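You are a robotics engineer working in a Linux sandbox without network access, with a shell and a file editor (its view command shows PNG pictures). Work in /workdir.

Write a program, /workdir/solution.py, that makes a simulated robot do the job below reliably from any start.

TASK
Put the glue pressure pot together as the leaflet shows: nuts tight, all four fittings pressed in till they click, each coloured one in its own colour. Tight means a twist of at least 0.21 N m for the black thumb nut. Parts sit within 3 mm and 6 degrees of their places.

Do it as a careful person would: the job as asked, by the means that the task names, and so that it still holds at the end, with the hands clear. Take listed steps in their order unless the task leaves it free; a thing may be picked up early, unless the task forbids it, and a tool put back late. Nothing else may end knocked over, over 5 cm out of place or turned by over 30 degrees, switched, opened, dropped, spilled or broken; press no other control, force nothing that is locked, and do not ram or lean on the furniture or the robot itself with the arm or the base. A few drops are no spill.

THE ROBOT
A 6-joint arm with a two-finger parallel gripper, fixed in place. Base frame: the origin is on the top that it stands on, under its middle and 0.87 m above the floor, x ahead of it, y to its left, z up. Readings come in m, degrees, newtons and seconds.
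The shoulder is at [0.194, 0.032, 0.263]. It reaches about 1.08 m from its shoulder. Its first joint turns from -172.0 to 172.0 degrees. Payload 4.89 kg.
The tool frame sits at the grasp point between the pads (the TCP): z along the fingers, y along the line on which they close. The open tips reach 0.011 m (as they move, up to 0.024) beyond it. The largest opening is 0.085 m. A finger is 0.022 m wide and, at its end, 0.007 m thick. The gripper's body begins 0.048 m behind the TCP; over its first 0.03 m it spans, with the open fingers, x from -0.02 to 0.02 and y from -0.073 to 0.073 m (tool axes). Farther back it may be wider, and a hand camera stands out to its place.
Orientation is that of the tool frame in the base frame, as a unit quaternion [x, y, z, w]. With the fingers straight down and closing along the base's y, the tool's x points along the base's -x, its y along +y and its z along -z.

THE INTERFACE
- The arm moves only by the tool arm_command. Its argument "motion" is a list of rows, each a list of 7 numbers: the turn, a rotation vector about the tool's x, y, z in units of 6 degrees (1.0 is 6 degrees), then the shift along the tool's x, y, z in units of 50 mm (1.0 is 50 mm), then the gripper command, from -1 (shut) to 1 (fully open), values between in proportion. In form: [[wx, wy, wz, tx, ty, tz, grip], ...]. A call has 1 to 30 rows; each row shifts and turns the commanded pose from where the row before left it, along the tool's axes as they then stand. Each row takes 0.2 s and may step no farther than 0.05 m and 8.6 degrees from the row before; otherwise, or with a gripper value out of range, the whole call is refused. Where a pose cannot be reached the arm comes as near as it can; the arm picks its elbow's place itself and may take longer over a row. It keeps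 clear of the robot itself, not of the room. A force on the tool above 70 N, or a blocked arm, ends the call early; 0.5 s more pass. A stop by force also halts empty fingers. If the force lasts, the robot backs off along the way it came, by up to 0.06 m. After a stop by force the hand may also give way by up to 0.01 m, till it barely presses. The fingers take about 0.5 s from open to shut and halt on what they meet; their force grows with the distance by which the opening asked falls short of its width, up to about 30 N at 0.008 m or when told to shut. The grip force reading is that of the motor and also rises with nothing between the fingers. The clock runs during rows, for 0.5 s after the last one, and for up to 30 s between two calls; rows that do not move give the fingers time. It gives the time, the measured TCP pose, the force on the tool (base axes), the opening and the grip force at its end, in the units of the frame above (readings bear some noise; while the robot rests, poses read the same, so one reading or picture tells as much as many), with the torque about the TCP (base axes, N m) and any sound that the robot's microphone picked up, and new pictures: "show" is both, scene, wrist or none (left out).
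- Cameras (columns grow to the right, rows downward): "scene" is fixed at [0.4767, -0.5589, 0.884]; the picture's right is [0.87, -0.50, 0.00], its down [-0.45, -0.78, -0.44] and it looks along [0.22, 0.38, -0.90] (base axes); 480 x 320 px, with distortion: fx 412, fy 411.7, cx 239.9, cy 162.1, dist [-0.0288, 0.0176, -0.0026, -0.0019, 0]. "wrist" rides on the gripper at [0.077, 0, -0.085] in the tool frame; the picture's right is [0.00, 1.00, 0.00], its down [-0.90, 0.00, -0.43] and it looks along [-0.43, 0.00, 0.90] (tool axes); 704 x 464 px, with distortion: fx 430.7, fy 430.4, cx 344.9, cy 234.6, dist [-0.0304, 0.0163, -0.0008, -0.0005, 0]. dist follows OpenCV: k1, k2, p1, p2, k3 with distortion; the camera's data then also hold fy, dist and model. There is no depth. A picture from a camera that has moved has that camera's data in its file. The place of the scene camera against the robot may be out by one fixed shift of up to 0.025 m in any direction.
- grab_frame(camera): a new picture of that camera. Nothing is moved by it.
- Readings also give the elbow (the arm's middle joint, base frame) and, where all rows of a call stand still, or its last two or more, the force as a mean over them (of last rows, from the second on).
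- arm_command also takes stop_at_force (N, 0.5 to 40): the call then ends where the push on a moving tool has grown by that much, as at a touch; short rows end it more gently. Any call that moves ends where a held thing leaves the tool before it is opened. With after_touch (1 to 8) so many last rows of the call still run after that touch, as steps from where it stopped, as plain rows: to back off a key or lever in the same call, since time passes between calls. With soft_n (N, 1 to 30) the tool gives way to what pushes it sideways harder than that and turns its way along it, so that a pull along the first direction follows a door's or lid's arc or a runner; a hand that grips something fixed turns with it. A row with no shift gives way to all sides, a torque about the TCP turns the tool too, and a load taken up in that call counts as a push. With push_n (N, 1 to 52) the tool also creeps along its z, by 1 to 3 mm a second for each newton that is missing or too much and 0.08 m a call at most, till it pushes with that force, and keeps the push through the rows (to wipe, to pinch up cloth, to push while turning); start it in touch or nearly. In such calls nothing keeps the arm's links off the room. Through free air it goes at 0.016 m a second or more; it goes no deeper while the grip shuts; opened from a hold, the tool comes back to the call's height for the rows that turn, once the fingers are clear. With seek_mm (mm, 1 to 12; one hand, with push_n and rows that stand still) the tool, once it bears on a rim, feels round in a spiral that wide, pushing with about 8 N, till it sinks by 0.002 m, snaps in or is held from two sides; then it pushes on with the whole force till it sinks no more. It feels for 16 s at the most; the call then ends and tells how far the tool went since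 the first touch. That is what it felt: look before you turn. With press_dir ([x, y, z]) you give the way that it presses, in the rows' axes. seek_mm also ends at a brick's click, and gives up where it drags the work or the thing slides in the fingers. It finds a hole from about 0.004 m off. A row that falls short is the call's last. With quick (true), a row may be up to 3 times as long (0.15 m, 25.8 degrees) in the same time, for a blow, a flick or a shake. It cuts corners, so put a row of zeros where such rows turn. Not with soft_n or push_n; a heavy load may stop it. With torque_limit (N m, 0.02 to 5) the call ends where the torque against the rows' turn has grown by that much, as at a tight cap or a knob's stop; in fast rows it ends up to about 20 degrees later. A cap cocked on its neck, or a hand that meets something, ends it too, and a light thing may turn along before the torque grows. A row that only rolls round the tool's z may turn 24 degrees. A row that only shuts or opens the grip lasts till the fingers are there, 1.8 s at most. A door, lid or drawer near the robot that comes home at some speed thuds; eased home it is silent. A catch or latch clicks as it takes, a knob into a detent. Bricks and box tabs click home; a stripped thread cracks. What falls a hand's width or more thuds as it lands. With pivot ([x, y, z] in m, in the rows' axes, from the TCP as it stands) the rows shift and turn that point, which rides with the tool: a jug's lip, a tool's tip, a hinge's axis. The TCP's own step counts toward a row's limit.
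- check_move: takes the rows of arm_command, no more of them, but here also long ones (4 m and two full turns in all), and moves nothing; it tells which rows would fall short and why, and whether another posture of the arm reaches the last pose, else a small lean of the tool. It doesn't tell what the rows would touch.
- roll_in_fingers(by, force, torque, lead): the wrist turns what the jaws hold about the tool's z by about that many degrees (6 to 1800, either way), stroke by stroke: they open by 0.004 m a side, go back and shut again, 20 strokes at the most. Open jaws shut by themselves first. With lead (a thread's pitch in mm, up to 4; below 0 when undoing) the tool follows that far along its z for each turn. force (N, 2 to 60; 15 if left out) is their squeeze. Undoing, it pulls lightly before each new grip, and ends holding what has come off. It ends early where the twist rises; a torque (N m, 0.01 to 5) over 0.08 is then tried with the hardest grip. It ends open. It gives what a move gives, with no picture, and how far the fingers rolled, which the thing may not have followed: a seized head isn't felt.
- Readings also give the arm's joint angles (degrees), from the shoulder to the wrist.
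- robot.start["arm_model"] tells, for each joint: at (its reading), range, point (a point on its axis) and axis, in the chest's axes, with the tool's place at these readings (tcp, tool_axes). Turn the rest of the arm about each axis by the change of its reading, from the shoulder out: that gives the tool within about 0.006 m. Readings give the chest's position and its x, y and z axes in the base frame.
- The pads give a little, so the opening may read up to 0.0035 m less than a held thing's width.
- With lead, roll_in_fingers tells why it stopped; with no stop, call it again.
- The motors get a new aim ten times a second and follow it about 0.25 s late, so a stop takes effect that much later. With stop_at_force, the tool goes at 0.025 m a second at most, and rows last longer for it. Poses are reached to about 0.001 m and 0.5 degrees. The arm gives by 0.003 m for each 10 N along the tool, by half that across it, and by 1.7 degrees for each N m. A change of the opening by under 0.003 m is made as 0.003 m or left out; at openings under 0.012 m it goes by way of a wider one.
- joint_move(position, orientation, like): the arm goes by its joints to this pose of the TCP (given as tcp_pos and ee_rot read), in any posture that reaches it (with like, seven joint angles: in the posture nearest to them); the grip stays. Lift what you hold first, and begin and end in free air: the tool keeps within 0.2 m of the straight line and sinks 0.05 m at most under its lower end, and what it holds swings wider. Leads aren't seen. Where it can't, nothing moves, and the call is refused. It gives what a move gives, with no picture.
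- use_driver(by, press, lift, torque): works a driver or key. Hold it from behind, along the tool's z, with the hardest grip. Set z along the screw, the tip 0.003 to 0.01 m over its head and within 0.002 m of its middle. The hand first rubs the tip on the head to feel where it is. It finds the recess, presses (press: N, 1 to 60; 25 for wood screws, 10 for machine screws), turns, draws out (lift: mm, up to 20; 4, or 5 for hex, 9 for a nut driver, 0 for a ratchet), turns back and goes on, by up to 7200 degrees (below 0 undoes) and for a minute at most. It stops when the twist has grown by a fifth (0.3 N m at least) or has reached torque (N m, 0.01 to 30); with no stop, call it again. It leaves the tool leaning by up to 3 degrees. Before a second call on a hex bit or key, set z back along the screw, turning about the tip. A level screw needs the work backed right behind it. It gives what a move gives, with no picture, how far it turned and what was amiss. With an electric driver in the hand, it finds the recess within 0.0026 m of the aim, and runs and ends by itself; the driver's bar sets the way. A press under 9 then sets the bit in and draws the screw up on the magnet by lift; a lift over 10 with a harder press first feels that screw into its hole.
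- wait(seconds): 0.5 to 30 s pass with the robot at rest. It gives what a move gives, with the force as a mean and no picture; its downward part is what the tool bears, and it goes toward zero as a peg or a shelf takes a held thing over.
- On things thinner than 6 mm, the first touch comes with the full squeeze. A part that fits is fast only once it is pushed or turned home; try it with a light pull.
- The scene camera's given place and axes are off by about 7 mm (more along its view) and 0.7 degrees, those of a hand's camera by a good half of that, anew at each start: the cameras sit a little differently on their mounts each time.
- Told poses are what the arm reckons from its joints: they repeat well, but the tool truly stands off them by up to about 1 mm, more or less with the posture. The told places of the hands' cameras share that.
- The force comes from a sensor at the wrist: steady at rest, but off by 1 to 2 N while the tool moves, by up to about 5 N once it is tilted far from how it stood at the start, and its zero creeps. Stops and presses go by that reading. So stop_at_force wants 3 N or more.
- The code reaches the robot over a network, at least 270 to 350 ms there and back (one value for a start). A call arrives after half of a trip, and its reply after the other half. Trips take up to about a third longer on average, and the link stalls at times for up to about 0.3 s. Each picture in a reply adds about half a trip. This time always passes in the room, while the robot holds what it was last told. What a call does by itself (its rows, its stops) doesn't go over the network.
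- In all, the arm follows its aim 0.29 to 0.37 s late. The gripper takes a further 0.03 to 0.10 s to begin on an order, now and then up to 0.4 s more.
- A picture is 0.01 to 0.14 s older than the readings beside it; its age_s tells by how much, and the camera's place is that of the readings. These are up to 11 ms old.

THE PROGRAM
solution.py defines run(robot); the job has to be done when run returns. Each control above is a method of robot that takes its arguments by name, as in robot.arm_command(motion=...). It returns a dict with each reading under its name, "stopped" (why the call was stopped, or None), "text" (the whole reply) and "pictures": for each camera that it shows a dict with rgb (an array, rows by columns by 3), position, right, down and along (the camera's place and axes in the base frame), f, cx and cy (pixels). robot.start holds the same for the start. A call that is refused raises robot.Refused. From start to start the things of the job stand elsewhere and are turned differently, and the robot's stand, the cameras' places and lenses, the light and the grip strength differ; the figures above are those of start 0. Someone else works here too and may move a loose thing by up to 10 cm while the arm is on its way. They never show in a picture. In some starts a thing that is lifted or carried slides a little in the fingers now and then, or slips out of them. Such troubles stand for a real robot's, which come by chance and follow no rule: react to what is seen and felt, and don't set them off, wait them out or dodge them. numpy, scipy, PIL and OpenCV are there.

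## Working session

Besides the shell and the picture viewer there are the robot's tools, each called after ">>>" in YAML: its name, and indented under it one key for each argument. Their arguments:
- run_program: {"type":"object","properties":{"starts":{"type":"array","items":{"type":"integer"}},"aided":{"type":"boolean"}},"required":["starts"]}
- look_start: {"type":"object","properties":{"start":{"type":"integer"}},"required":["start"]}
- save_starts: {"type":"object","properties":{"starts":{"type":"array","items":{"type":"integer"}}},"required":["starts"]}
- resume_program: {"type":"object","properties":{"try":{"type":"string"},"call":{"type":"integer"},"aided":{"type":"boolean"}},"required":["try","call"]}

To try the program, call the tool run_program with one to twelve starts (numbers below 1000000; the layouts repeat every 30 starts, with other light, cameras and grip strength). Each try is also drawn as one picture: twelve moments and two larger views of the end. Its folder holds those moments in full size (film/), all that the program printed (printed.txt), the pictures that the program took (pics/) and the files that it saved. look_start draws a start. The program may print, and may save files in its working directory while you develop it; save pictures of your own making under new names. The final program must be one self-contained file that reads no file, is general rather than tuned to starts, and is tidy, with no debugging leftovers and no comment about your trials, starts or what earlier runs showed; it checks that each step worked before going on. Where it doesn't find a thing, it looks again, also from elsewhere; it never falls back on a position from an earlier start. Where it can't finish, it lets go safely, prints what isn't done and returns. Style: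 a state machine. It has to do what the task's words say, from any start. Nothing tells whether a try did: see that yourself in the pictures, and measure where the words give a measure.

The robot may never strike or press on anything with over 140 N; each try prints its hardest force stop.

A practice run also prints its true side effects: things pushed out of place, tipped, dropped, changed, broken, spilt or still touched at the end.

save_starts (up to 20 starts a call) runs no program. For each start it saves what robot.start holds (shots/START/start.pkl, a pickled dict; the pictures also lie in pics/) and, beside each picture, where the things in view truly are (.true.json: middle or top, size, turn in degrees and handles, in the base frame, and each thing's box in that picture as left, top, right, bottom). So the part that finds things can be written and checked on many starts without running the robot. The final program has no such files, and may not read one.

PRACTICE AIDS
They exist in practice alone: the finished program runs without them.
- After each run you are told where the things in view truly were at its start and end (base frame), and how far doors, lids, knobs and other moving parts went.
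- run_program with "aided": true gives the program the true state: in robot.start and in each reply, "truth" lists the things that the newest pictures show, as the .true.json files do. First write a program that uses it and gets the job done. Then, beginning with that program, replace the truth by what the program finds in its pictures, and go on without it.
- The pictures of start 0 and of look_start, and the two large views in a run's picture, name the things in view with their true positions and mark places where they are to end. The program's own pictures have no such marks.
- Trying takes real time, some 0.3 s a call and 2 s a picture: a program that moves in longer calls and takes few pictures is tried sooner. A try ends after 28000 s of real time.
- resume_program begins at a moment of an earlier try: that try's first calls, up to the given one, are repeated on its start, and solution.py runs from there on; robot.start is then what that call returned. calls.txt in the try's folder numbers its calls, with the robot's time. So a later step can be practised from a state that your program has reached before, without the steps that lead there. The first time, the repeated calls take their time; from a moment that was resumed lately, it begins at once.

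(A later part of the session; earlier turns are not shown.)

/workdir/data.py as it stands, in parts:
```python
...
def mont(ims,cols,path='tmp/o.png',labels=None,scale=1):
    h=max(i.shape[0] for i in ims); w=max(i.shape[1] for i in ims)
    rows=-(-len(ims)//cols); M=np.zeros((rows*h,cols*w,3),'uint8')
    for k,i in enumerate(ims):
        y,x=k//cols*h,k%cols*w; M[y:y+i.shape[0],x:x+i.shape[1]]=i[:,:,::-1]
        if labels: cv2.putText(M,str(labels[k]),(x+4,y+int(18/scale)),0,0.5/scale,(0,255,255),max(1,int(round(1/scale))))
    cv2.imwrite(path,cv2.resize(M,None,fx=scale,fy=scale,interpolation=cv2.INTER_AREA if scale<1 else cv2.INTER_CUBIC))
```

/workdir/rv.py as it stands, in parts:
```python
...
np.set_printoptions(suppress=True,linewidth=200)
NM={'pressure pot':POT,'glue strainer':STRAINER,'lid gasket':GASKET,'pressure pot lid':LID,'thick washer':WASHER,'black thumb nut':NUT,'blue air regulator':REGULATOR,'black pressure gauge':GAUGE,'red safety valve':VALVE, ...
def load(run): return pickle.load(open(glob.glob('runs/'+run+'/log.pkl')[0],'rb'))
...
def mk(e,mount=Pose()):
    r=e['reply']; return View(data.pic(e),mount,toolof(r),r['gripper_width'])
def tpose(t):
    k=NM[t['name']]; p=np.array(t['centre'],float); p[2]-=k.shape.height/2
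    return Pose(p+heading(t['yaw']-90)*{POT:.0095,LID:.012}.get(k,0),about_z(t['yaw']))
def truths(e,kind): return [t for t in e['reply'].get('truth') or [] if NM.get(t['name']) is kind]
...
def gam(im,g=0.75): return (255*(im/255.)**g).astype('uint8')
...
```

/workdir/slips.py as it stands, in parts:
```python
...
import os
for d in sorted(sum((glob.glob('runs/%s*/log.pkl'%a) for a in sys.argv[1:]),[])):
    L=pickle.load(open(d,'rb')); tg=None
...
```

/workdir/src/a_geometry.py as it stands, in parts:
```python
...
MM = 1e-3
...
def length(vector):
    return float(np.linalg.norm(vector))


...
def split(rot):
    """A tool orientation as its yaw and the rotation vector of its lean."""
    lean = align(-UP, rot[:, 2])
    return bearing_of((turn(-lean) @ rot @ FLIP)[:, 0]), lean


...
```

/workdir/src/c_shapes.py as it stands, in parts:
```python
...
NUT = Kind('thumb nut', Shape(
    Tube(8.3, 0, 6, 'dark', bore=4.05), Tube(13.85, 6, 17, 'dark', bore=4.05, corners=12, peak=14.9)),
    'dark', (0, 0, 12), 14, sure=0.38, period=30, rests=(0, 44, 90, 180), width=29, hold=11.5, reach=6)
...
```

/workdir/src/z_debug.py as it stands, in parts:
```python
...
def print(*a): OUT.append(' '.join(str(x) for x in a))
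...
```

```bash
cd /workdir && grep -n "" runs/020_start8/out.txt | sed -n '40,135p' | cut -c1-170
```

```text
40:       the tool went since the first touch: [-0.0018, 0.0005, -0.02 stopped in row 3: it sank and bears again, or is held from two sides;  [-0.9, 0.2, -1.7]
41:seat      lid      #63 t297 c0.0  at [-0.8  0.8  0.4] F [-0.3, -0.2, -2.3]
42:check     lid      #66 t305 c0.3 s0.76 miss [-0.  -0.3 -0. ] err [ 0.  -0.   0.1] tilt 0/0 yaw 0
43:locate    washer   #68 t314 c0.4 r0.77 r0.78 [ 0.581 -0.115 -0.118] err [-0.2 -0.3 -0.5] tilt 0/0 yaw 45
44:approach  washer   #69 t320 c1.0 s0.64 [ 0.581 -0.115 -0.118] err [-0.2 -0.3 -0.2] tilt 0/0 yaw 45 stage 0 yaw -8 lean 0
45:grasp     washer   #72 t325 c0.0  w 21.6 grip 35
46:Forced drop of the washer
47:CARRY: the part slipped out of the fingers
48:search    washer   #77 t337 c2.3  [ 0.677 -0.157 -0.121] err [-1.3  0.3  4.7] tilt 0/0 yaw 34
49:locate    washer   #79 t351 c0.8 r0.76 r0.08 r0.76 [ 0.678 -0.157 -0.126] err [-0.4 -0.4  0.1] tilt 0/0 yaw 34
50:approach  washer   #81 t361 c0.8 s0.34 [ 0.678 -0.157 -0.126] err [-0.5 -0.3 -0.2] tilt 0/0 yaw 34 stage 0 yaw -67 lean 24
51:grasp     washer   #84 t366 c0.0  w 21.6 grip 35
52:aim       washer   #86 t373 c0.6 h0.84 s0.70 h0.74 s0.70 held err [-0.1 -0.7 -0.8] tilt 1/0 yaw 34 | pot err [ 0.2  1.6 -1.4] tilt 0/0 yaw 0 | yaw -65 lean 24
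53:       the tool went since the first touch: [-0.0001, -0.0034, -0.0 stopped in row 3: it sank and bears again, or is held from two sides;  [-0.1, 0.4, 0.8]
54:seat      washer   #89 t383 c0.0  at [ 0.7 -3.1 -0.2] F [0.3, 0.4, 0.5]
55:check     washer   #92 t391 c0.2 s0.74 s0.35 miss [ 0.  -0.4 -0. ] err [-1.   2.3 -0.4] tilt 0/0 yaw 41
56:locate    washer   #94 t400 c0.4 r0.76 r0.76 r0.01 [ 0.625 -0.072 -0.118] err [-0.   0.2  0.5] tilt 0/0 yaw 45
57:approach  washer   #95 t406 c1.0 s0.70 [ 0.625 -0.072 -0.117] err [-0.5  0.3  0.5] tilt 0/0 yaw 45 stage 0 yaw -8 lean 0
58:grasp     washer   #98 t412 c0.0  w 21.6 grip 35
59:aim       washer   #100 t418 c0.6 h0.68 s0.70 h0.68 s0.71 held err [-0.2 -0.6 -0.6] tilt 0/0 yaw 45 | pot err [ 0.1  2.2 -1.1] tilt 0/0 yaw 0 | yaw -5 lean 0
60:seat      washer   #101 t421 c0.0  at [-0.3 -0.6 -0.1] F [0.6, -0.1, 0.7]
61:check     washer   #104 t428 c0.2 s0.74 s0.50 miss [ 0.1 -0.4  0.1] err [0.4 0.4 0.1] tilt 0/0 yaw 45
62:locate    washer   #106 t438 c0.4 r0.75 r0.75 [ 0.67  -0.028 -0.118] err [-0.4 -0.4 -0.5] tilt 0/0 yaw 45
63:approach  washer   #107 t444 c1.1 s0.69 [ 0.669 -0.029 -0.118] err [-0.7 -0.6 -0.2] tilt 0/0 yaw 45 stage 0 yaw -8 lean 0
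64:grasp     washer   #110 t449 c0.0  w 21.6 grip 35
65:aim       washer   #112 t457 c0.6 h0.72 s0.72 h0.71 s0.72 held err [ 0.1 -0.2 -0.1] tilt 0/0 yaw 44 | pot err [-0.1  1.2 -0.9] tilt 0/0 yaw 0 | yaw -5 lean 1
66:seat      washer   #113 t460 c0.0  at [-0.2 -0.1 -0.1] F [0.1, -0.1, 0.7]
67:check     washer   #116 t467 c0.2 s0.73 s0.74 miss [ 0.2 -0.2  0.1] err [-0.3  0.7  0.3] tilt 0/0 yaw 45
68:locate    nut      #118 t477 c0.4 r0.72 r0.72 [ 0.498 -0.124 -0.113] err [-0.9  0.2 -0.2] tilt 0/0 yaw -0
69:approach  nut      #119 t481 c0.2 s0.70 [ 0.498 -0.124 -0.114] err [-0.7 -0.  -0.7] tilt 0/0 yaw -0 stage 0 yaw -0 lean 0
70:grasp     nut      #122 t487 c0.0  w 30.4 grip 35
71:Forced drop of the thumb nut
72:CARRY: the part slipped out of the fingers
73:search    nut      #127 t500 c4.3  [ 0.693 -0.247  0.002] err [ 52.7 -69.9 123.4] tilt 180/180 yaw 3
74:locate    nut      #129 t514 c3.1 r0.25 r0.00 r0.14 r0.29 [ 0.693 -0.247  0.002] err [ 52.7 -69.9 123.4] tilt 180/180 yaw 3
75:search    nut      #129 t514 c0.0  [ 0.64  -0.176 -0.117] err [-0.   1.2  4.2] tilt 0/180 yaw 1
76:locate    nut      #131 t528 c1.6 r0.61 r0.00 r0.57 [ 0.64  -0.177 -0.123] err [ 0.1  0.2 -1.6] tilt 180/180 yaw -2
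77:approach  nut      #132 t536 c1.0 s0.51 [ 0.64  -0.178 -0.122] err [ 0.1 -0.6 -1.3] tilt 180/180 yaw 1 stage 2 yaw -48 lean 32
78:grasp     nut      #135 t542 c0.0  w 28.9 grip 34
79:aim       nut      #137 t552 c2.6 h0.67 h0.61 held err [-1.   0.4 -0.9] tilt 90/90 yaw 14 | pot err [-0.2  1.7 -0.6] tilt 0/0 yaw -0 | yaw -12 lean 58
80:seat      nut      #138 t555 c0.0  at [ 0.3 -0.   5. ] F [0.5, -0.4, 0.1]
81:locate    nut      #142 t568 c1.3 r0.66 r0.64 [ 0.512  0.03  -0.12 ] err [-0.4  0.  -7.1] tilt 0/180 yaw 0
82:approach  nut      #143 t573 c0.3 s0.58 [ 0.512  0.03  -0.12 ] err [-0.2 -0.1 -7.1] tilt 0/180 yaw 0 stage 0 yaw 10 lean 0
83:grasp     nut      #146 t579 c0.0  w 29.9 grip 35
84:aim       nut      #148 t587 c2.4 h0.57 s0.68 h0.56 s0.67 held err [ 0.   0.9 -6.6] tilt 0/179 yaw 1 | pot err [ 0.6  1.8 -1.2] tilt 0/0 yaw 0 | yaw 76 lean 0
85:seat      nut      #149 t590 c0.0  at [ 0.6  0.2 -4.6] F [-0.4, 0.3, 0.1]
86:       None [-0.7, -0.7, 5.1]
87:thread    nut      #151 t599 c0.0  at [  0.   -1.7 -12.3] F [-2.6, 0.5, -1.0]
88:check     nut      #155 t615 c0.5 s0.71 s0.25 s0.68 s0.27 miss [ 0.3 -0.1  0. ] err [-0.5  1.8  7. ] tilt 0/180 yaw 1
89:locate    nut      #157 t625 c0.5 r0.71 r0.71 [ 0.451 -0.076 -0.114] err [-0.5  0.5 -0.8] tilt 0/0 yaw -0
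90:approach  nut      #158 t629 c0.3 s0.68 [ 0.451 -0.076 -0.114] err [-0.4  0.  -1.1] tilt 0/0 yaw -0 stage 0 yaw -0 lean 0
91:grasp     nut      #161 t635 c0.0  w 29.9 grip 35
92:Forced drop of the thumb nut
93:CARRY: the part slipped out of the fingers
94:search    nut      #166 t647 c4.2  [ 0.505 -0.129 -0.117] err [ 0.6  0.9 -3.8] tilt 0/0 yaw -1
95:locate    nut      #168 t661 c1.3 r0.70 r0.70 [ 0.504 -0.13  -0.113] err [ 0.3  0.  -0.5] tilt 0/0 yaw -0
96:approach  nut      #169 t666 c0.2 s0.69 [ 0.504 -0.13  -0.114] err [-0.  -0.3 -1. ] tilt 0/0 yaw -0 stage 0 yaw -13 lean 0
97:grasp     nut      #172 t672 c0.0  w 28.9 grip 34
98:aim       nut      #174 t679 c2.3 h0.63 s0.74 h0.66 s0.76 held err [ 0.4 -0.  -0.7] tilt 0/2 yaw 1 | pot err [ 0.1  2.1 -1. ] tilt 0/0 yaw 0 | yaw 47 lean 0
99:seat      nut      #175 t682 c0.0  at [ 0.3  0.  -0.5] F [-0.7, -0.3, 1.1]
100:       None [-0.6, 1.7, 5.4]
101:thread    nut      #177 t692 c0.0  at [-1.  -0.8 -1.3] F [0.2, 0.5, 0.0]
102:check     nut      #181 t703 c0.3 s0.72 s0.42 miss [ 0.2 -0.5 -0. ] err [-0.2  1.1  0.8] tilt 0/0 yaw 3
103:locate    nut      #183 t714 c0.5 r0.68 r0.68 [ 0.403 -0.027 -0.114] err [-0.1 -0.1 -0.8] tilt 0/0 yaw -1
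104:approach  nut      #184 t719 c0.4 s0.73 [ 0.403 -0.027 -0.114] err [-0.1 -0.5 -1. ] tilt 0/0 yaw -0 stage 0 yaw -1 lean 0
105:grasp     nut      #187 t725 c0.0  w 29.9 grip 35
106:aim       nut      #189 t734 c2.3 h0.63 s0.71 h0.62 s0.73 held err [ 0.4  0.4 -1.2] tilt 1/1 yaw 1 | pot err [-0.4  1.3 -0.7] tilt 0/0 yaw -0 | yaw 46 lean 1
107:seat      nut      #190 t737 c0.0  at [ 0.2 -0.9 -0.9] F [1.7, -1.1, -0.7]
108:       None [0.3, 2.0, 4.3]
109:thread    nut      #192 t746 c0.0  at [-0.7 -0.8 -1.9] F [0.7, 0.4, 0.3]
110:check     nut      #196 t758 c0.3 s0.73 s0.65 miss [ 0.1 -1.2 -0.1] err [-0.3  1.3  1.1] tilt 0/0 yaw 0
111:      roll 900.0 None [-0.04, 0.01, 0.01] [0.1, 0.3, 0.2]
112:      roll 900.0 None [-0.02, -0.04, 0.01] [-0.3, 0.1, -0.1]
113:      roll 900.0 None [-0.04, 0.0, 0.01] [0.0, 0.4, -0.3]
114:      roll 900.0 None [-0.06, 0.0, 0.01] [0.1, 0.6, 0.0]
115:      roll 900.0 None [-0.04, 0.03, -0.01] [0.2, 0.3, -0.1]
116:tighten   pipe     #203 t1062 c0.3 s0.68 
117:TIGHTEN: a nut turns without getting tight
118:      roll 900.0 None [-0.05, 0.08, 0.01] [0.6, 0.4, 0.3]
119:      roll 900.0 None [-0.07, 0.03, -0.01] [0.2, 0.6, 0.0]
120:      roll 900.0 None [-0.02, 0.01, 0.01] [0.2, 0.3, -0.1]
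121:      roll 900.0 None [-0.1, 0.0, 0.02] [0.2, 0.9, 0.2]
122:      roll 900.0 None [-0.1, 0.01, 0.01] [0.1, 0.7, 0.0]
123:tighten   pipe     #211 t1373 c0.3 s0.66 
124:TIGHTEN: a nut turns without getting tight
125:      roll 900.0 None [-0.06, 0.03, 0.01] [0.2, 0.6, 0.0]
126:      roll 900.0 None [-0.01, -0.04, 0.0] [-0.2, 0.2, -0.2]
127:      roll 900.0 None [-0.05, 0.04, 0.01] [0.4, 0.4, 0.1]
128:      roll 900.0 None [-0.03, 0.06, 0.03] [0.5, 0.4, 0.1]
129:      roll 900.0 None [-0.07, 0.05, 0.01] [0.4, 0.6, 0.0]
130:tighten   pipe     #219 t1684 c0.3 s0.65 
131:TIGHTEN: a nut turns without getting tight
132:      roll 900.0 None [-0.03, 0.03, 0.02] [0.2, 0.4, -0.1]
133:      roll 900.0 None [-0.06, 0.06, 0.04] [0.5, 0.6, 0.1]
134:      roll 900.0 None [-0.05, 0.1, 0.02] [0.6, 0.5, 0.6]
135:      roll 900.0 None [-0.04, 0.03, 0.02] [0.2, 0.5, 0.2]
```

```bash
cd /workdir && f() { awk -v a="$2" -v n=$3 'index($0,a){c++; if(c==1){k=n}} k>0{print; k--}' runs/020_start$1/out.txt | cut -c1-150; echo; }; f 1 "drop of the thumb" 14; f 1 "drop of the riser" 12; f 2 "drop of the thumb" 7; f 3 "drop of the black" 12; f 4 "drop of the washer" 12;  f 4 "drop of the blue" 7; f 13 "drop of the washer" 14; f 13 "drop of the riser" 7; f 13 "drop of the blue" 7
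```

```text
Forced drop of the thumb nut
       heard: thud None [0.8, 0.1, 0.2]
CARRY: the part slipped out of the fingers
search    nut      #138 t554 c5.0  [ 0.859 -0.126 -0.105] err [  96.3   12.9 -119.3] tilt 90/0 yaw 7
locate    nut      #140 t569 c0.3  [ 0.859 -0.126 -0.105] err [  96.3   12.9 -119.3] tilt 90/0 yaw 7
search    nut      #140 t569 c0.0  [ 0.722 -0.203  0.002] err [-41.3 -64.  -11.9] tilt 180/0 yaw 1
locate    nut      #142 t580 c3.2 r0.27 r0.00 r0.18 r0.13 [ 0.722 -0.203  0.002] err [-41.3 -64.  -11.9] tilt 180/0 yaw 1
search    nut      #144 t597 c10.7  [ 0.767 -0.145 -0.   ] err [  3.6  -5.5 -14.3] tilt 0/0 yaw 2
locate    nut      #146 t611 c1.0 r0.00 r0.00 [ 0.767 -0.145 -0.   ] err [  3.6  -5.5 -14.3] tilt 0/0 yaw 2
search    nut      #146 t611 c0.0  [ 1.029 -0.067 -0.111] err [ 266.2   72.5 -125.2] tilt 43/0 yaw 7
locate    nut      #147 t616 c0.7 r0.13 [ 1.029 -0.067 -0.111] err [ 266.2   72.5 -125.2] tilt 43/0 yaw 7
search    nut      #147 t616 c0.0  [ 0.831  0.023 -0.116] err [  68.4  161.5 -129.7] tilt 42/0 yaw -7
locate    nut      #149 t626 c1.1 r0.21 r0.25 [ 0.831  0.023 -0.116] err [  68.4  161.5 -129.7] tilt 42/0 yaw -7
search    nut      #150 t632 c2.4  [ 0.768  0.117 -0.111] err [   5.3  255.8 -124.5] tilt 91/0 yaw 6

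Forced drop of the riser pipe
CARRY: the part slipped out of the fingers
search    pipe     #230 t1293 c1.5  [ 0.792 -0.23  -0.073] err [-14.    8.1   7.3] tilt 0/24 yaw 2
locate    pipe     #232 t1304 c0.9 r0.25 r0.18 r0.30 r0.00 [ 0.792 -0.23  -0.073] err [-14.    8.1   7.3] tilt 0/24 yaw 2
search    pipe     #234 t1314 c3.9  [ 0.768 -0.276 -0.116] err [-38.4 -37.7 -35.6] tilt 86/24 yaw 6
locate    pipe     #236 t1326 c0.3  [ 0.768 -0.276 -0.116] err [-38.4 -37.7 -35.6] tilt 86/24 yaw 6
search    pipe     #242 t1356 c5.0  [ 0.761 -0.24  -0.116] err [-45.4  -1.8 -35.7] tilt 86/24 yaw 11
locate    pipe     #244 t1367 c0.3  [ 0.761 -0.24  -0.116] err [-45.4  -1.8 -35.7] tilt 86/24 yaw 11
search    pipe     #249 t1391 c3.8  [ 0.785 -0.186 -0.118] err [-20.7  51.6 -37.5] tilt 86/24 yaw -15
locate    pipe     #251 t1402 c0.5 r0.00 [ 0.785 -0.186 -0.118] err [-20.7  51.6 -37.5] tilt 86/24 yaw -15
The riser pipe is nowhere to be seen.
search    pipe     #251 t1402 c0.0  [ 0.785 -0.186 -0.118] err [-20.7  51.6 -37.5] tilt 86/24 yaw -15

Forced drop of the thumb nut
CARRY: the part slipped out of the fingers
search    nut      #125 t499 c5.1  [ 0.759 -0.243  0.005] err [ 62.7 -49.3 125.6] tilt 44/180 yaw -12
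locate    nut      #127 t513 c2.8 r0.00 r0.11 r0.18 r0.18 [ 0.759 -0.243  0.005] err [ 62.7 -49.3 125.6] tilt 44/180 yaw -12
search    nut      #127 t513 c0.0  [ 0.696 -0.196 -0.12 ] err [-0.4 -2.2  1.3] tilt 180/180 yaw 6
locate    nut      #129 t527 c1.6 r0.54 r0.54 r0.00 [ 0.696 -0.195 -0.121] err [ 0.4 -1.1  0.1] tilt 180/180 yaw 14
approach  nut      #129 t527 c0.6  

Forced drop of the black gauge
CARRY: the part slipped out of the fingers
search    gauge    #276 t1447 c5.8  [ 0.751 -0.105 -0.106] err [ -2.5 250.1   2.2] tilt 90/180 yaw -67
locate    gauge    #278 t1465 c0.3  [ 0.751 -0.105 -0.106] err [ -2.5 250.1   2.2] tilt 90/180 yaw -67
search    gauge    #278 t1465 c0.0  [ 0.754 -0.356 -0.105] err [-0.5 -0.8  3.4] tilt 180/180 yaw -178
locate    gauge    #280 t1476 c1.6 r0.63 r0.63 [ 0.754 -0.355 -0.109] err [ 0.3 -0.4 -1.1] tilt 180/180 yaw -106
approach  gauge    #281 t1486 c2.8 s0.71 [ 0.754 -0.355 -0.109] err [ 0.3  0.  -1.4] tilt 180/180 yaw -23 stage 2 yaw 58 lean 28
grasp     gauge    #285 t1495 c0.0  w 39.7 grip 40
CARRY: there is no place to bring the black gauge to
CARRY: there is no place to bring the black gauge to
CARRY: there is no place to bring the black gauge to
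CARRY: there is no place to bring the black gauge to

Forced drop of the washer
CARRY: the part slipped out of the fingers
search    washer   #109 t461 c2.1  [ 0.629 -0.203 -0.006] err [-120.4  -57.    -1.4] tilt 0/0 yaw 49
locate    washer   #111 t473 c0.8 r0.36 r0.36 r0.07 [ 0.629 -0.203 -0.006] err [-120.4  -57.    -1.4] tilt 0/0 yaw 49
search    washer   #115 t497 c8.2  [ 0.508 -0.137 -0.113] err [-121.3  -16.9    8.4] tilt 90/35 yaw -27
locate    washer   #117 t509 c0.6 r0.00 r0.00 [ 0.508 -0.137 -0.113] err [-121.3  -16.9    8.4] tilt 90/35 yaw -27
search    washer   #117 t509 c0.0  [ 0.416 -0.034 -0.113] err [-213.4   85.5    8. ] tilt 90/35 yaw -162
locate    washer   #119 t520 c0.6 r0.00 r0.00 [ 0.416 -0.034 -0.113] err [-213.4   85.5    8. ] tilt 90/35 yaw -162
search    washer   #120 t525 c2.3  [ 0.636 -0.126 -0.114] err [ 6.6 -5.6  6.5] tilt 90/35 yaw -162
locate    washer   #122 t538 c0.9 r0.07 r0.20 [ 0.636 -0.126 -0.114] err [ 6.6 -5.6  6.5] tilt 90/35 yaw -162
search    washer   #122 t538 c0.0  [ 0.464 -0.078 -0.113] err [-164.8   41.6    8. ] tilt 90/35 yaw -147
locate    washer   #124 t548 c0.6 r0.00 r0.00 [ 0.464 -0.078 -0.113] err [-164.8   41.6    8. ] tilt 90/35 yaw -147

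Forced drop of the blue regulator
CARRY: the part slipped out of the fingers
search    regulator #174 t742 c1.4  [ 0.769 -0.264 -0.114] err [-31.7  15.6   3.3] tilt 88/88 yaw -3
locate    regulator #176 t753 c1.0 r0.00 r0.08 r0.00 r0.15 [ 0.769 -0.264 -0.114] err [-31.7  15.6   3.3] tilt 88/88 yaw -3
search    regulator #176 t753 c0.0  [ 0.801 -0.281 -0.115] err [-0.3 -1.3  2. ] tilt 89/88 yaw -5
locate    regulator #178 t762 c1.0 r0.00 r0.46 r0.00 r0.57 [ 0.802 -0.281 -0.117] err [ 1.  -0.5  0. ] tilt 87/88 yaw -5
approach  regulator #178 t762 c0.3  

Forced drop of the washer
CARRY: the part slipped out of the fingers
search    washer   #96 t420 c2.0  [ 0.621 -0.144 -0.121] err [-0.3 -1.   4.5] tilt 0/180 yaw 66
locate    washer   #98 t431 c0.6 r0.78 r0.78 [ 0.621 -0.143 -0.126] err [-0.2  0.3  0.1] tilt 0/180 yaw 66
approach  washer   #99 t436 c0.6 s0.74 [ 0.621 -0.142 -0.126] err [-0.4  0.8  0.2] tilt 0/180 yaw 66 stage 0 yaw -8 lean 0
grasp     washer   #102 t442 c0.0  
GRASP: the fingers did not close on the washer
locate    washer   #106 t454 c0.7 r0.77 r0.77 [ 0.621 -0.144 -0.127] err [ 0.1  0.5 -0.6] tilt 0/180 yaw 64
approach  washer   #107 t460 c0.6 s0.70 [ 0.621 -0.143 -0.126] err [ 0.2  0.7 -0.3] tilt 0/180 yaw 64 stage 0 yaw -38 lean 0
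grasp     washer   #110 t465 c0.0  
GRASP: the fingers did not close on the washer
locate    washer   #114 t477 c0.8 r0.76 r0.76 [ 0.621 -0.145 -0.126] err [-1.3 -0.8  0.5] tilt 0/180 yaw 64
approach  washer   #115 t484 c0.6 s0.69 [ 0.621 -0.144 -0.126] err [-1.1 -0.1  0.4] tilt 0/180 yaw 64 stage 0 yaw -67 lean 0
grasp     washer   #118 t489 c0.0  

Forced drop of the riser pipe
CARRY: the part slipped out of the fingers
search    pipe     #275 t981 c7.1  [ 0.741 -0.319 -0.115] err [-23.2  -2.6   6. ] tilt 86/86 yaw 17
locate    pipe     #277 t996 c1.0 r0.50 r0.38 r0.48 r0.15 [ 0.763 -0.315 -0.12 ] err [-0.5  0.6  1.1] tilt 86/86 yaw -28
approach  pipe     #277 t996 c0.1  
APPROACH: there is no way to take the riser pipe
locate    pipe     #280 t1009 c0.6 r0.00 r0.00 

Forced drop of the blue regulator
CARRY: the part slipped out of the fingers
search    regulator #406 t1655 c1.4  [ 0.792 -0.331 -0.113] err [-1.1 -0.9  3.6] tilt 87/88 yaw -4
locate    regulator #408 t1664 c1.0 r0.57 r0.00 r0.57 r0.00 [ 0.792 -0.33  -0.117] err [-0.5  0.2 -0.5] tilt 86/88 yaw 3
approach  regulator #408 t1664 c0.2  
APPROACH: there is no way to take the blue regulator
locate    regulator #411 t1673 c0.9 r0.55 r0.00 r0.53 r0.00 [ 0.792 -0.329 -0.117] err [-0.5  0.5 -0.4] tilt 87/88 yaw 1
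```

```bash
cd /workdir && export OMP_NUM_THREADS=1 OPENBLAS_NUM_THREADS=1; cat > mm.py <<'E'
# mm.py cols scale run:idx ...   montage over several runs
from rv import *
ims=[];lab=[];C={}
for a in sys.argv[3:]:
    run,i=a.split(':'); L=C.setdefault(run,None) or load(run); C[run]=L
    e=L[int(i.rstrip('s'))]; ims.append(cv2.resize(gam(data.pic(e,'scene' if i.endswith('s') else 'wrist')['rgb']),(704,464))); lab.append(a+' '+e['tag'])
data.mont(ims,int(sys.argv[1]),labels=lab,scale=float(sys.argv[2]))
E
python mm.py 3 0.75 020_start1:231 020_start2:128 020_start3:280 020_start4:122 020_start4:178 020_start13:99 020_start13:277 020_start13:408 020_start1:137
```

```text
Traceback (most recent call last):
  File "/workdir/mm.py", line 6, in <module>
    e=L[int(i.rstrip('s'))]; ims.append(cv2.resize(gam(data.pic(e,'scene' if i.endswith('s') else 'wrist')['rgb']),(704,464))); lab.append(a+' '+e['tag'])
                                                       ~~~~~~~~^^^^^^^^^^^^^^^^^^^^^^^^^^^^^^^^^^^^^^^^^^^
  File "/workdir/data.py", line 6, in pic
    c=dict(e['reply']['pictures'][cam]); c['rgb']=cv2.imdecode(c['rgb'],1); return c
           ~~~~~~~~~~~~~~~~~~~~~~^^^^^
KeyError: 'wrist'
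```

View /workdir/tmp/o.png

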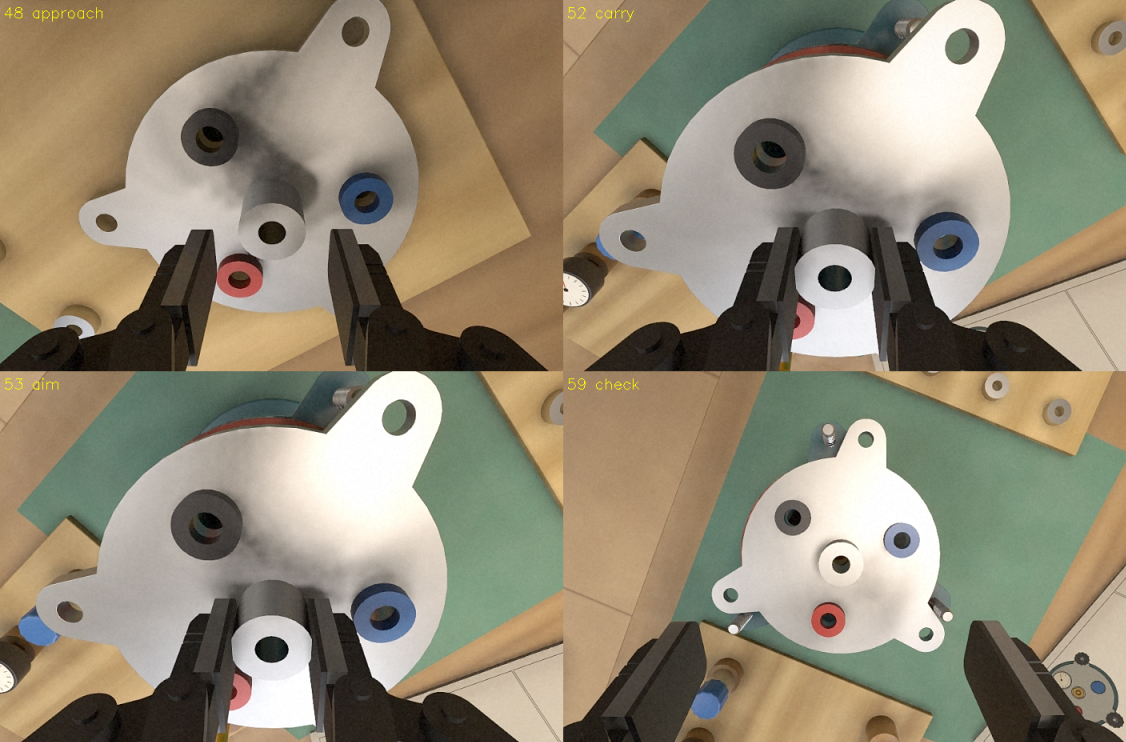

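```bash
cd /workdir && export OMP_NUM_THREADS=1 OPENBLAS_NUM_THREADS=1; cat > mm.py <<'E'
# mm.py cols scale run:idx ...   montage over several runs
from rv import *
ims=[];lab=[];C={}
for a in sys.argv[3:]:
    run,i=a.split(':'); L=C.setdefault(run,None) or load(run); C[run]=L; cam='scene' if i.endswith('s') else 'wrist'; i=int(i.rstrip('s'))
    while cam not in L[i]['reply']['pictures']: i-=1
    e=L[i]; ims.append(cv2.resize(gam(data.pic(e,cam)['rgb']),(704,464))); lab.append('%s:%d %s'%(run[4:],i,e['tag']))
data.mont(ims,int(sys.argv[1]),labels=lab,scale=float(sys.argv[2]))
E
python mm.py 3 0.72 020_start1:231 020_start2:128 020_start3:280 020_start4:122 020_start4:178 020_start13:99 020_start13:277 020_start13:408 020_start1:138
```

```text
(no output)
```

View /workdir/tmp/o.png

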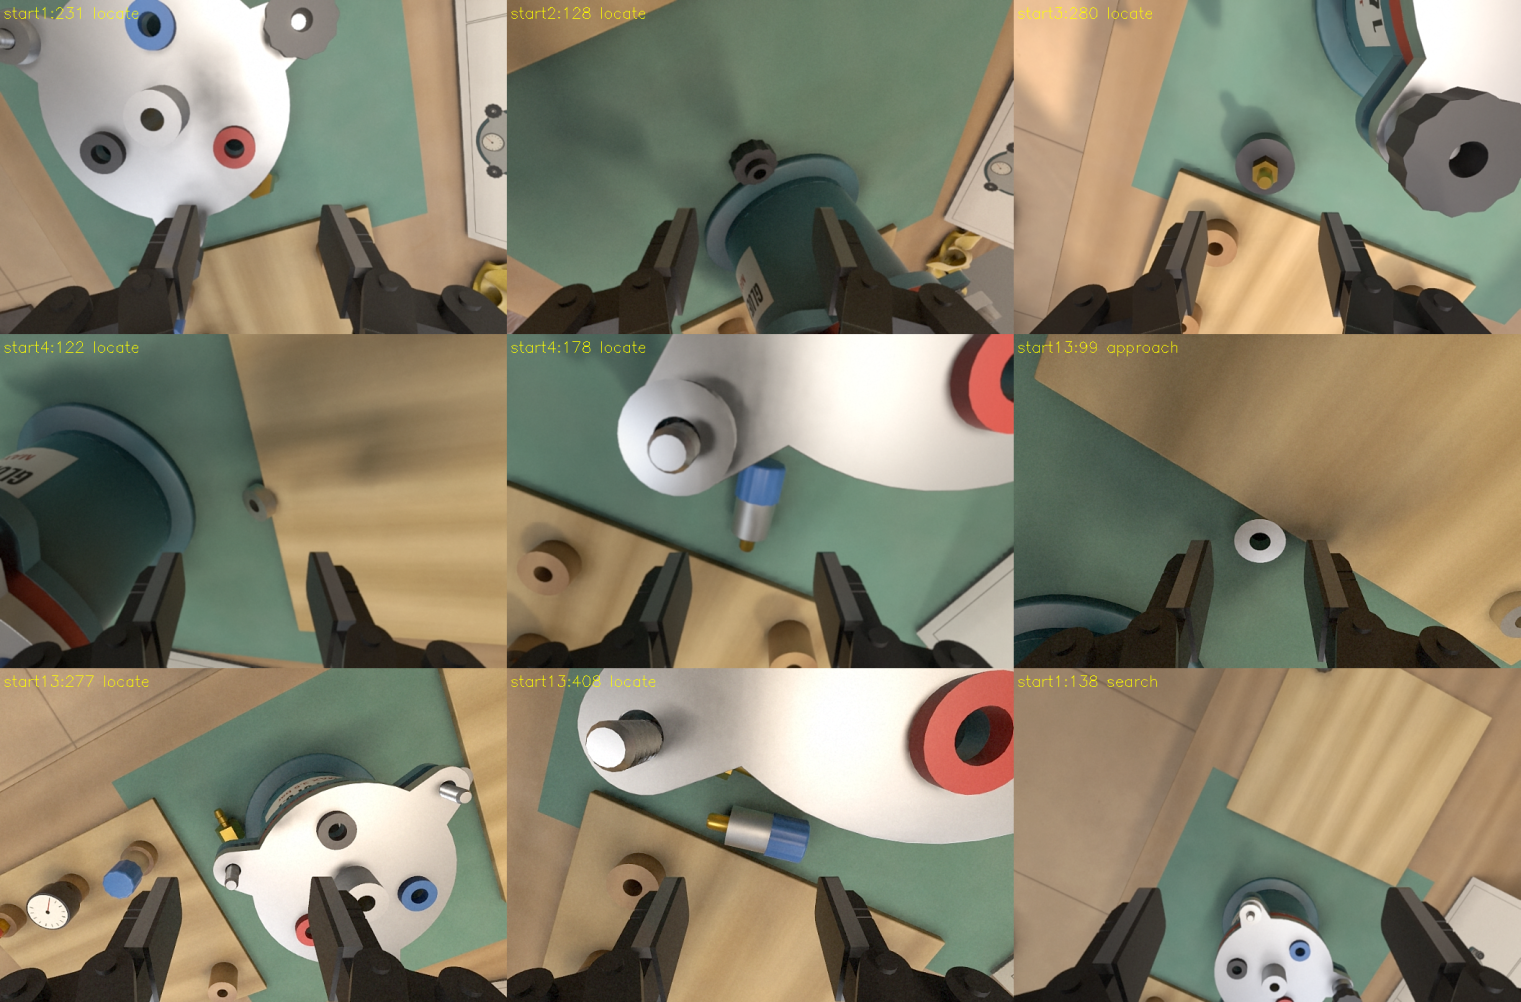

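```bash
cd /workdir && export OMP_NUM_THREADS=1 OPENBLAS_NUM_THREADS=1; cat > drops.py <<'E'
from rv import *
import re
for d in sorted(sum((glob.glob('runs/%s*/log.pkl'%a) for a in sys.argv[1:]),[])):
    L=pickle.load(open(d,'rb')); pot=None; T={}
    for i,e in enumerate(L):
        r=e['reply']
        for t in r.get('truth') or []:
            if t['name']=='pressure pot': pot=tpose(t)
        if e['tag']=='carry' and L[i-1]['reply']['gripper_width']>0.005 and r['gripper_width']<0.004:
            kind=[k for k in NM.values() if k.name==e['name']][0]
            old=[t['centre'] for f in L[:i-1] for t in truths(f,kind)]
            new=[t for f in L[i+1:i+14] for t in truths(f,kind) if min(length(np.subtract(t['centre'],c)) for c in old)>0.004][:3]
            t=new[-1] if new else None
            print(d.split('/')[1][4:],i,kind.name.split()[-1],'from r %.0f h %.0f'%(length((r['tcp_pos']-pot.pos)[:2])/MM,(r['tcp_pos'][2]+.13)/MM),'-> r %.0f z %.0f tilt %s'%(length((t['centre']-pot.pos)[:2])/MM,(t['centre'][2]+.13)/MM,t['tilt']) if t else '?')
E
python drops.py 018 019 020; python - <<'E'
from rv import *
L=load('020_start8')
for i in (137,138,139,140): r=L[i]['reply']; print(i,L[i]['tag'],r['tcp_pos'],r['gripper_width'],r['wrist_force'],r['stopped'],[l for l in r['text'].split('\n') if l.startswith('heard')],[(t['centre'],t['tilt']) for t in truths(L[i],NUT)][:1])
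print(L[137]['reply']['truth'][0]); print([t for t in L[0]['reply']['truth'] if 'board' in t['name']])
E
```

```text
start15 116 nut from r 198 h 107 -> r 250 z 17 tilt 0
start15 126 nut from r 131 h 160 -> r 164 z 17 tilt 0
start17 48 lid from r 219 h 107 -> r 289 z 27 tilt 4
start17 267 gauge from r 109 h 204 -> r 103 z 22 tilt 180
start13 66 washer from r 154 h 90 -> r 80 z 146 tilt 0
start16 50 lid from r 199 h 105 -> r 267 z 23 tilt 0
start1 37 gasket from r 215 h 164 -> r 255 z 12 tilt 0
start1 60 lid from r 185 h 105 -> r 243 z 23 tilt 0
start1 135 nut from r 132 h 154 ?
start1 227 pipe from r 90 h 214 -> r 87 z 50 tilt 24
start1 276 gauge from r 196 h 113 -> r 242 z 29 tilt 25
start1 313 valve from r 208 h 126 -> r 277 z 32 tilt 0
start13 43 gasket from r 164 h 130 -> r 210 z 12 tilt 0
start13 93 washer from r 113 h 154 -> r 148 z 4 tilt 180
start13 270 pipe from r 66 h 246 -> r 76 z 9 tilt 86
start13 403 regulator from r 102 h 189 -> r 107 z 13 tilt 88
start13 458 valve from r 155 h 142 -> r 215 z 32 tilt 0
start2 49 lid from r 241 h 97 -> r 311 z 23 tilt 0
start2 99 washer from r 63 h 173 -> r 110 z 4 tilt 0
start2 122 nut from r 151 h 118 -> r 84 z 9 tilt 180
start3 49 lid from r 185 h 104 -> r 237 z 23 tilt 0
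start3 72 washer from r 77 h 170 -> r 93 z 4 tilt 0
start3 95 washer from r 88 h 179 -> r 111 z 4 tilt 0
start3 118 washer from r 73 h 171 -> r 103 z 4 tilt 0
start3 247 regulator from r 171 h 105 -> r 39 z 160 tilt 0
start3 273 gauge from r 168 h 139 -> r 144 z 22 tilt 180
start3 306 valve from r 185 h 135 -> r 247 z 32 tilt 0
start4 25 strainer from r 118 h 191 -> r 135 z 38 tilt 0
start4 55 gasket from r 260 h 144 -> r 263 z 12 tilt 0
start4 106 washer from r 97 h 165 -> r 119 z 9 tilt 35
start4 171 regulator from r 122 h 178 -> r 118 z 13 tilt 88
start4 214 gauge from r 150 h 138 -> r 202 z 30 tilt 0
start4 240 valve from r 217 h 127 -> r 279 z 32 tilt 0
start8 49 lid from r 171 h 144 -> r 220 z 29 tilt 5
start8 74 washer from r 79 h 182 -> r 93 z 4 tilt 0
start8 124 nut from r 97 h 164 -> r 89 z 9 tilt 180
start8 163 nut from r 180 h 116 -> r 223 z 17 tilt 0
137 aim [0.5528, 0.0216, -0.0999] 0.0289 [0.5, -0.1, -0.6] None [] [([0.403, -0.027, -0.113], 0)]
138 seat [0.5531, 0.0215, -0.1003] 0.0289 [0.5, -0.4, 0.1] stopped in row 4: the force on the tool changed by as much as was asked; the commanded pose now lies on the row's line, as far along as the tool got [] [([0.403, -0.027, -0.114], 0)]
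139 release [0.553, 0.0215, -0.1003] 0.0377 [0.2, -0.4, -0.3] None [] [([0.403, -0.027, -0.113], 0)]
140 release [0.5519, 0.0219, -0.0539] 0.0377 [0.3, -0.3, -0.6] None [] [([0.403, -0.027, -0.113], 0)]
{'name': 'pressure pot', 'centre': [0.697, -0.24, -0.061], 'size': [0.157, 0.158, 0.137], 'yaw': -28.0, 'tilt': 0, 'foot_top_z': [-0.13, 0.007]}
[]
```

```bash
cd /workdir && cat t_cover.py; cat t_plan.py | head -30
```

```text
from t_plan import *
rng=np.random.default_rng(1)
def upto(s,kind):
    j=world(s); b=j.bench
    while True:
        part=min([p for p in b.loose if p.kind is j.step.kind],key=lambda p:length(p.middle-b.pot.pos)); b.loose.remove(part)
        if j.step.kind is kind: return j,part
        st=j.steps.pop(0); b.fitted.append(Part(st.kind,st.pose+UP*(-0.0078*(st.kind is NUT))))
if __name__=='__main__':
  for kind in [globals()[n] for n in sys.argv[2:]]:
    for tilt in kind.rests:
        o=[]; n=0
        while n<int(sys.argv[1]):
            try: j,home=upto(int(rng.integers(30)),kind); b=j.bench
            except ValueError: continue
            xy=home.middle+(b.pot.pos-home.middle)*rng.uniform(0,0.9)+rng.normal(size=3)*0.03
            p=Part(kind,Pose(rot=about_z(rng.uniform(0,360))@turn([0,tilt*DEG,0]))); d=length((xy-b.pot.pos)[:2])
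            p.pose=p.pose+(np.r_[xy[:2],-0.130 if d<0.12 else -0.122]-p.foot)
            low=np.array([[*b.pot.pos[:2],0,0.06,-9,9]]+[[*q.pos[:2],0,sh.radius,-9,9] for sh,q in b.things() if length((q.pos-b.pot.pos)[:2])>0.1])
            if clearance(p.pose(kind.shape.hull),low)<0.002 or d<0.06: continue
            n+=1; b.loose.append(p); r=plan(j,p)[0]
            o.append((d,r))
        print(kind.name,tilt,' '.join('%.0f:%s'%(d/MM,'X' if r.startswith('NONE') else r.split()[1][1:]) for d,r in sorted(o)),'max t',max(float(r.split()[-1][:-1]) for d,r in o),flush=True)
import sys,json,pickle,time
exec(''.join(open(f).read() for f in sorted(__import__('glob').glob('src/[a-g]_*.py'))))
NM={'pressure pot':POT,'glue strainer':STRAINER,'lid gasket':GASKET,'pressure pot lid':LID,'thick washer':WASHER,'black thumb nut':NUT,'blue air regulator':REGULATOR,'black pressure gauge':GAUGE,'red safety valve':VALVE,'brass riser pipe':RISER}
class R: Refused=KeyError
def world(s):
    r=R(); r.start=pickle.load(open('shots/%d/start.pkl'%s,'rb')); j=Job(r); b=j.bench; b.floor=-0.122
    for t in json.load(open('shots/%d/pics/000_scene.true.json'%s))['things']:
        if t['name'] not in NM: continue
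        k=NM[t['name']]; p=np.array(t['centre']); p[2]=t['foot_top_z'][0]; p+=heading(t['yaw']-90)*{POT:.0095,LID:.012}.get(k,0); P=Pose(p,about_z(t['yaw']))
        if k is POT: b.pot=P
        else: b.note(k,P)
    b.homes=list(b.loose); return j
def plan(j,part):
    b=j.bench; t0=time.time()
    for stage in range(part.pose.tilt>8,3):
        berths=j.berths()[stage]; tool=j.planner.grasp(part,berths,[])
        if tool: break
    else: return 'NONE %.1fs'%(time.time()-t0),None,None
    grip=tool.inverse@part.pose; c,berth,pose=j.planner.placing(part.kind,grip,berths,tool,part); g=pose@grip.inverse
    c1=clearance(tool(hand_points(part.kind.spread(grip))),b.tubes(-0.2,part)); c2=clearance((g+UP*berth.drop*MM)(hand_points(part.kind.loosened(grip))),b.tubes(but=part))
    return '%s s%d%s y%.0f l%.0f c%.0f>y%.0f l%.0f c%.0f d%.0f %.1fs'%(part.kind.name.split()[-1][:4],stage,'e'*int(abs(grip.axis[1])>.7),split(tool.rot)[0],slant(tool.rot),c1/MM,split(g.rot)[0],slant(g.rot),c2/MM,wrap(pose.yaw-b.pot.yaw,part.kind.period or (360 if part.kind is GAUGE else 1)),time.time()-t0),berth,pose
if __name__=='__main__':
  for s in map(int,sys.argv[1:]):
    j=world(s); b=j.bench; o=[]
    while j.steps:
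        part=min([p for p in b.loose if p.kind is j.step.kind],key=lambda p:length(p.middle-b.pot.pos))
        o.append(plan(j,part)[0]); b.loose.remove(part); st=j.steps.pop(0); b.fitted.append(Part(st.kind,st.pose+UP*(-0.0078*(st.kind is NUT))))
    print(s,' | '.join(o))
```

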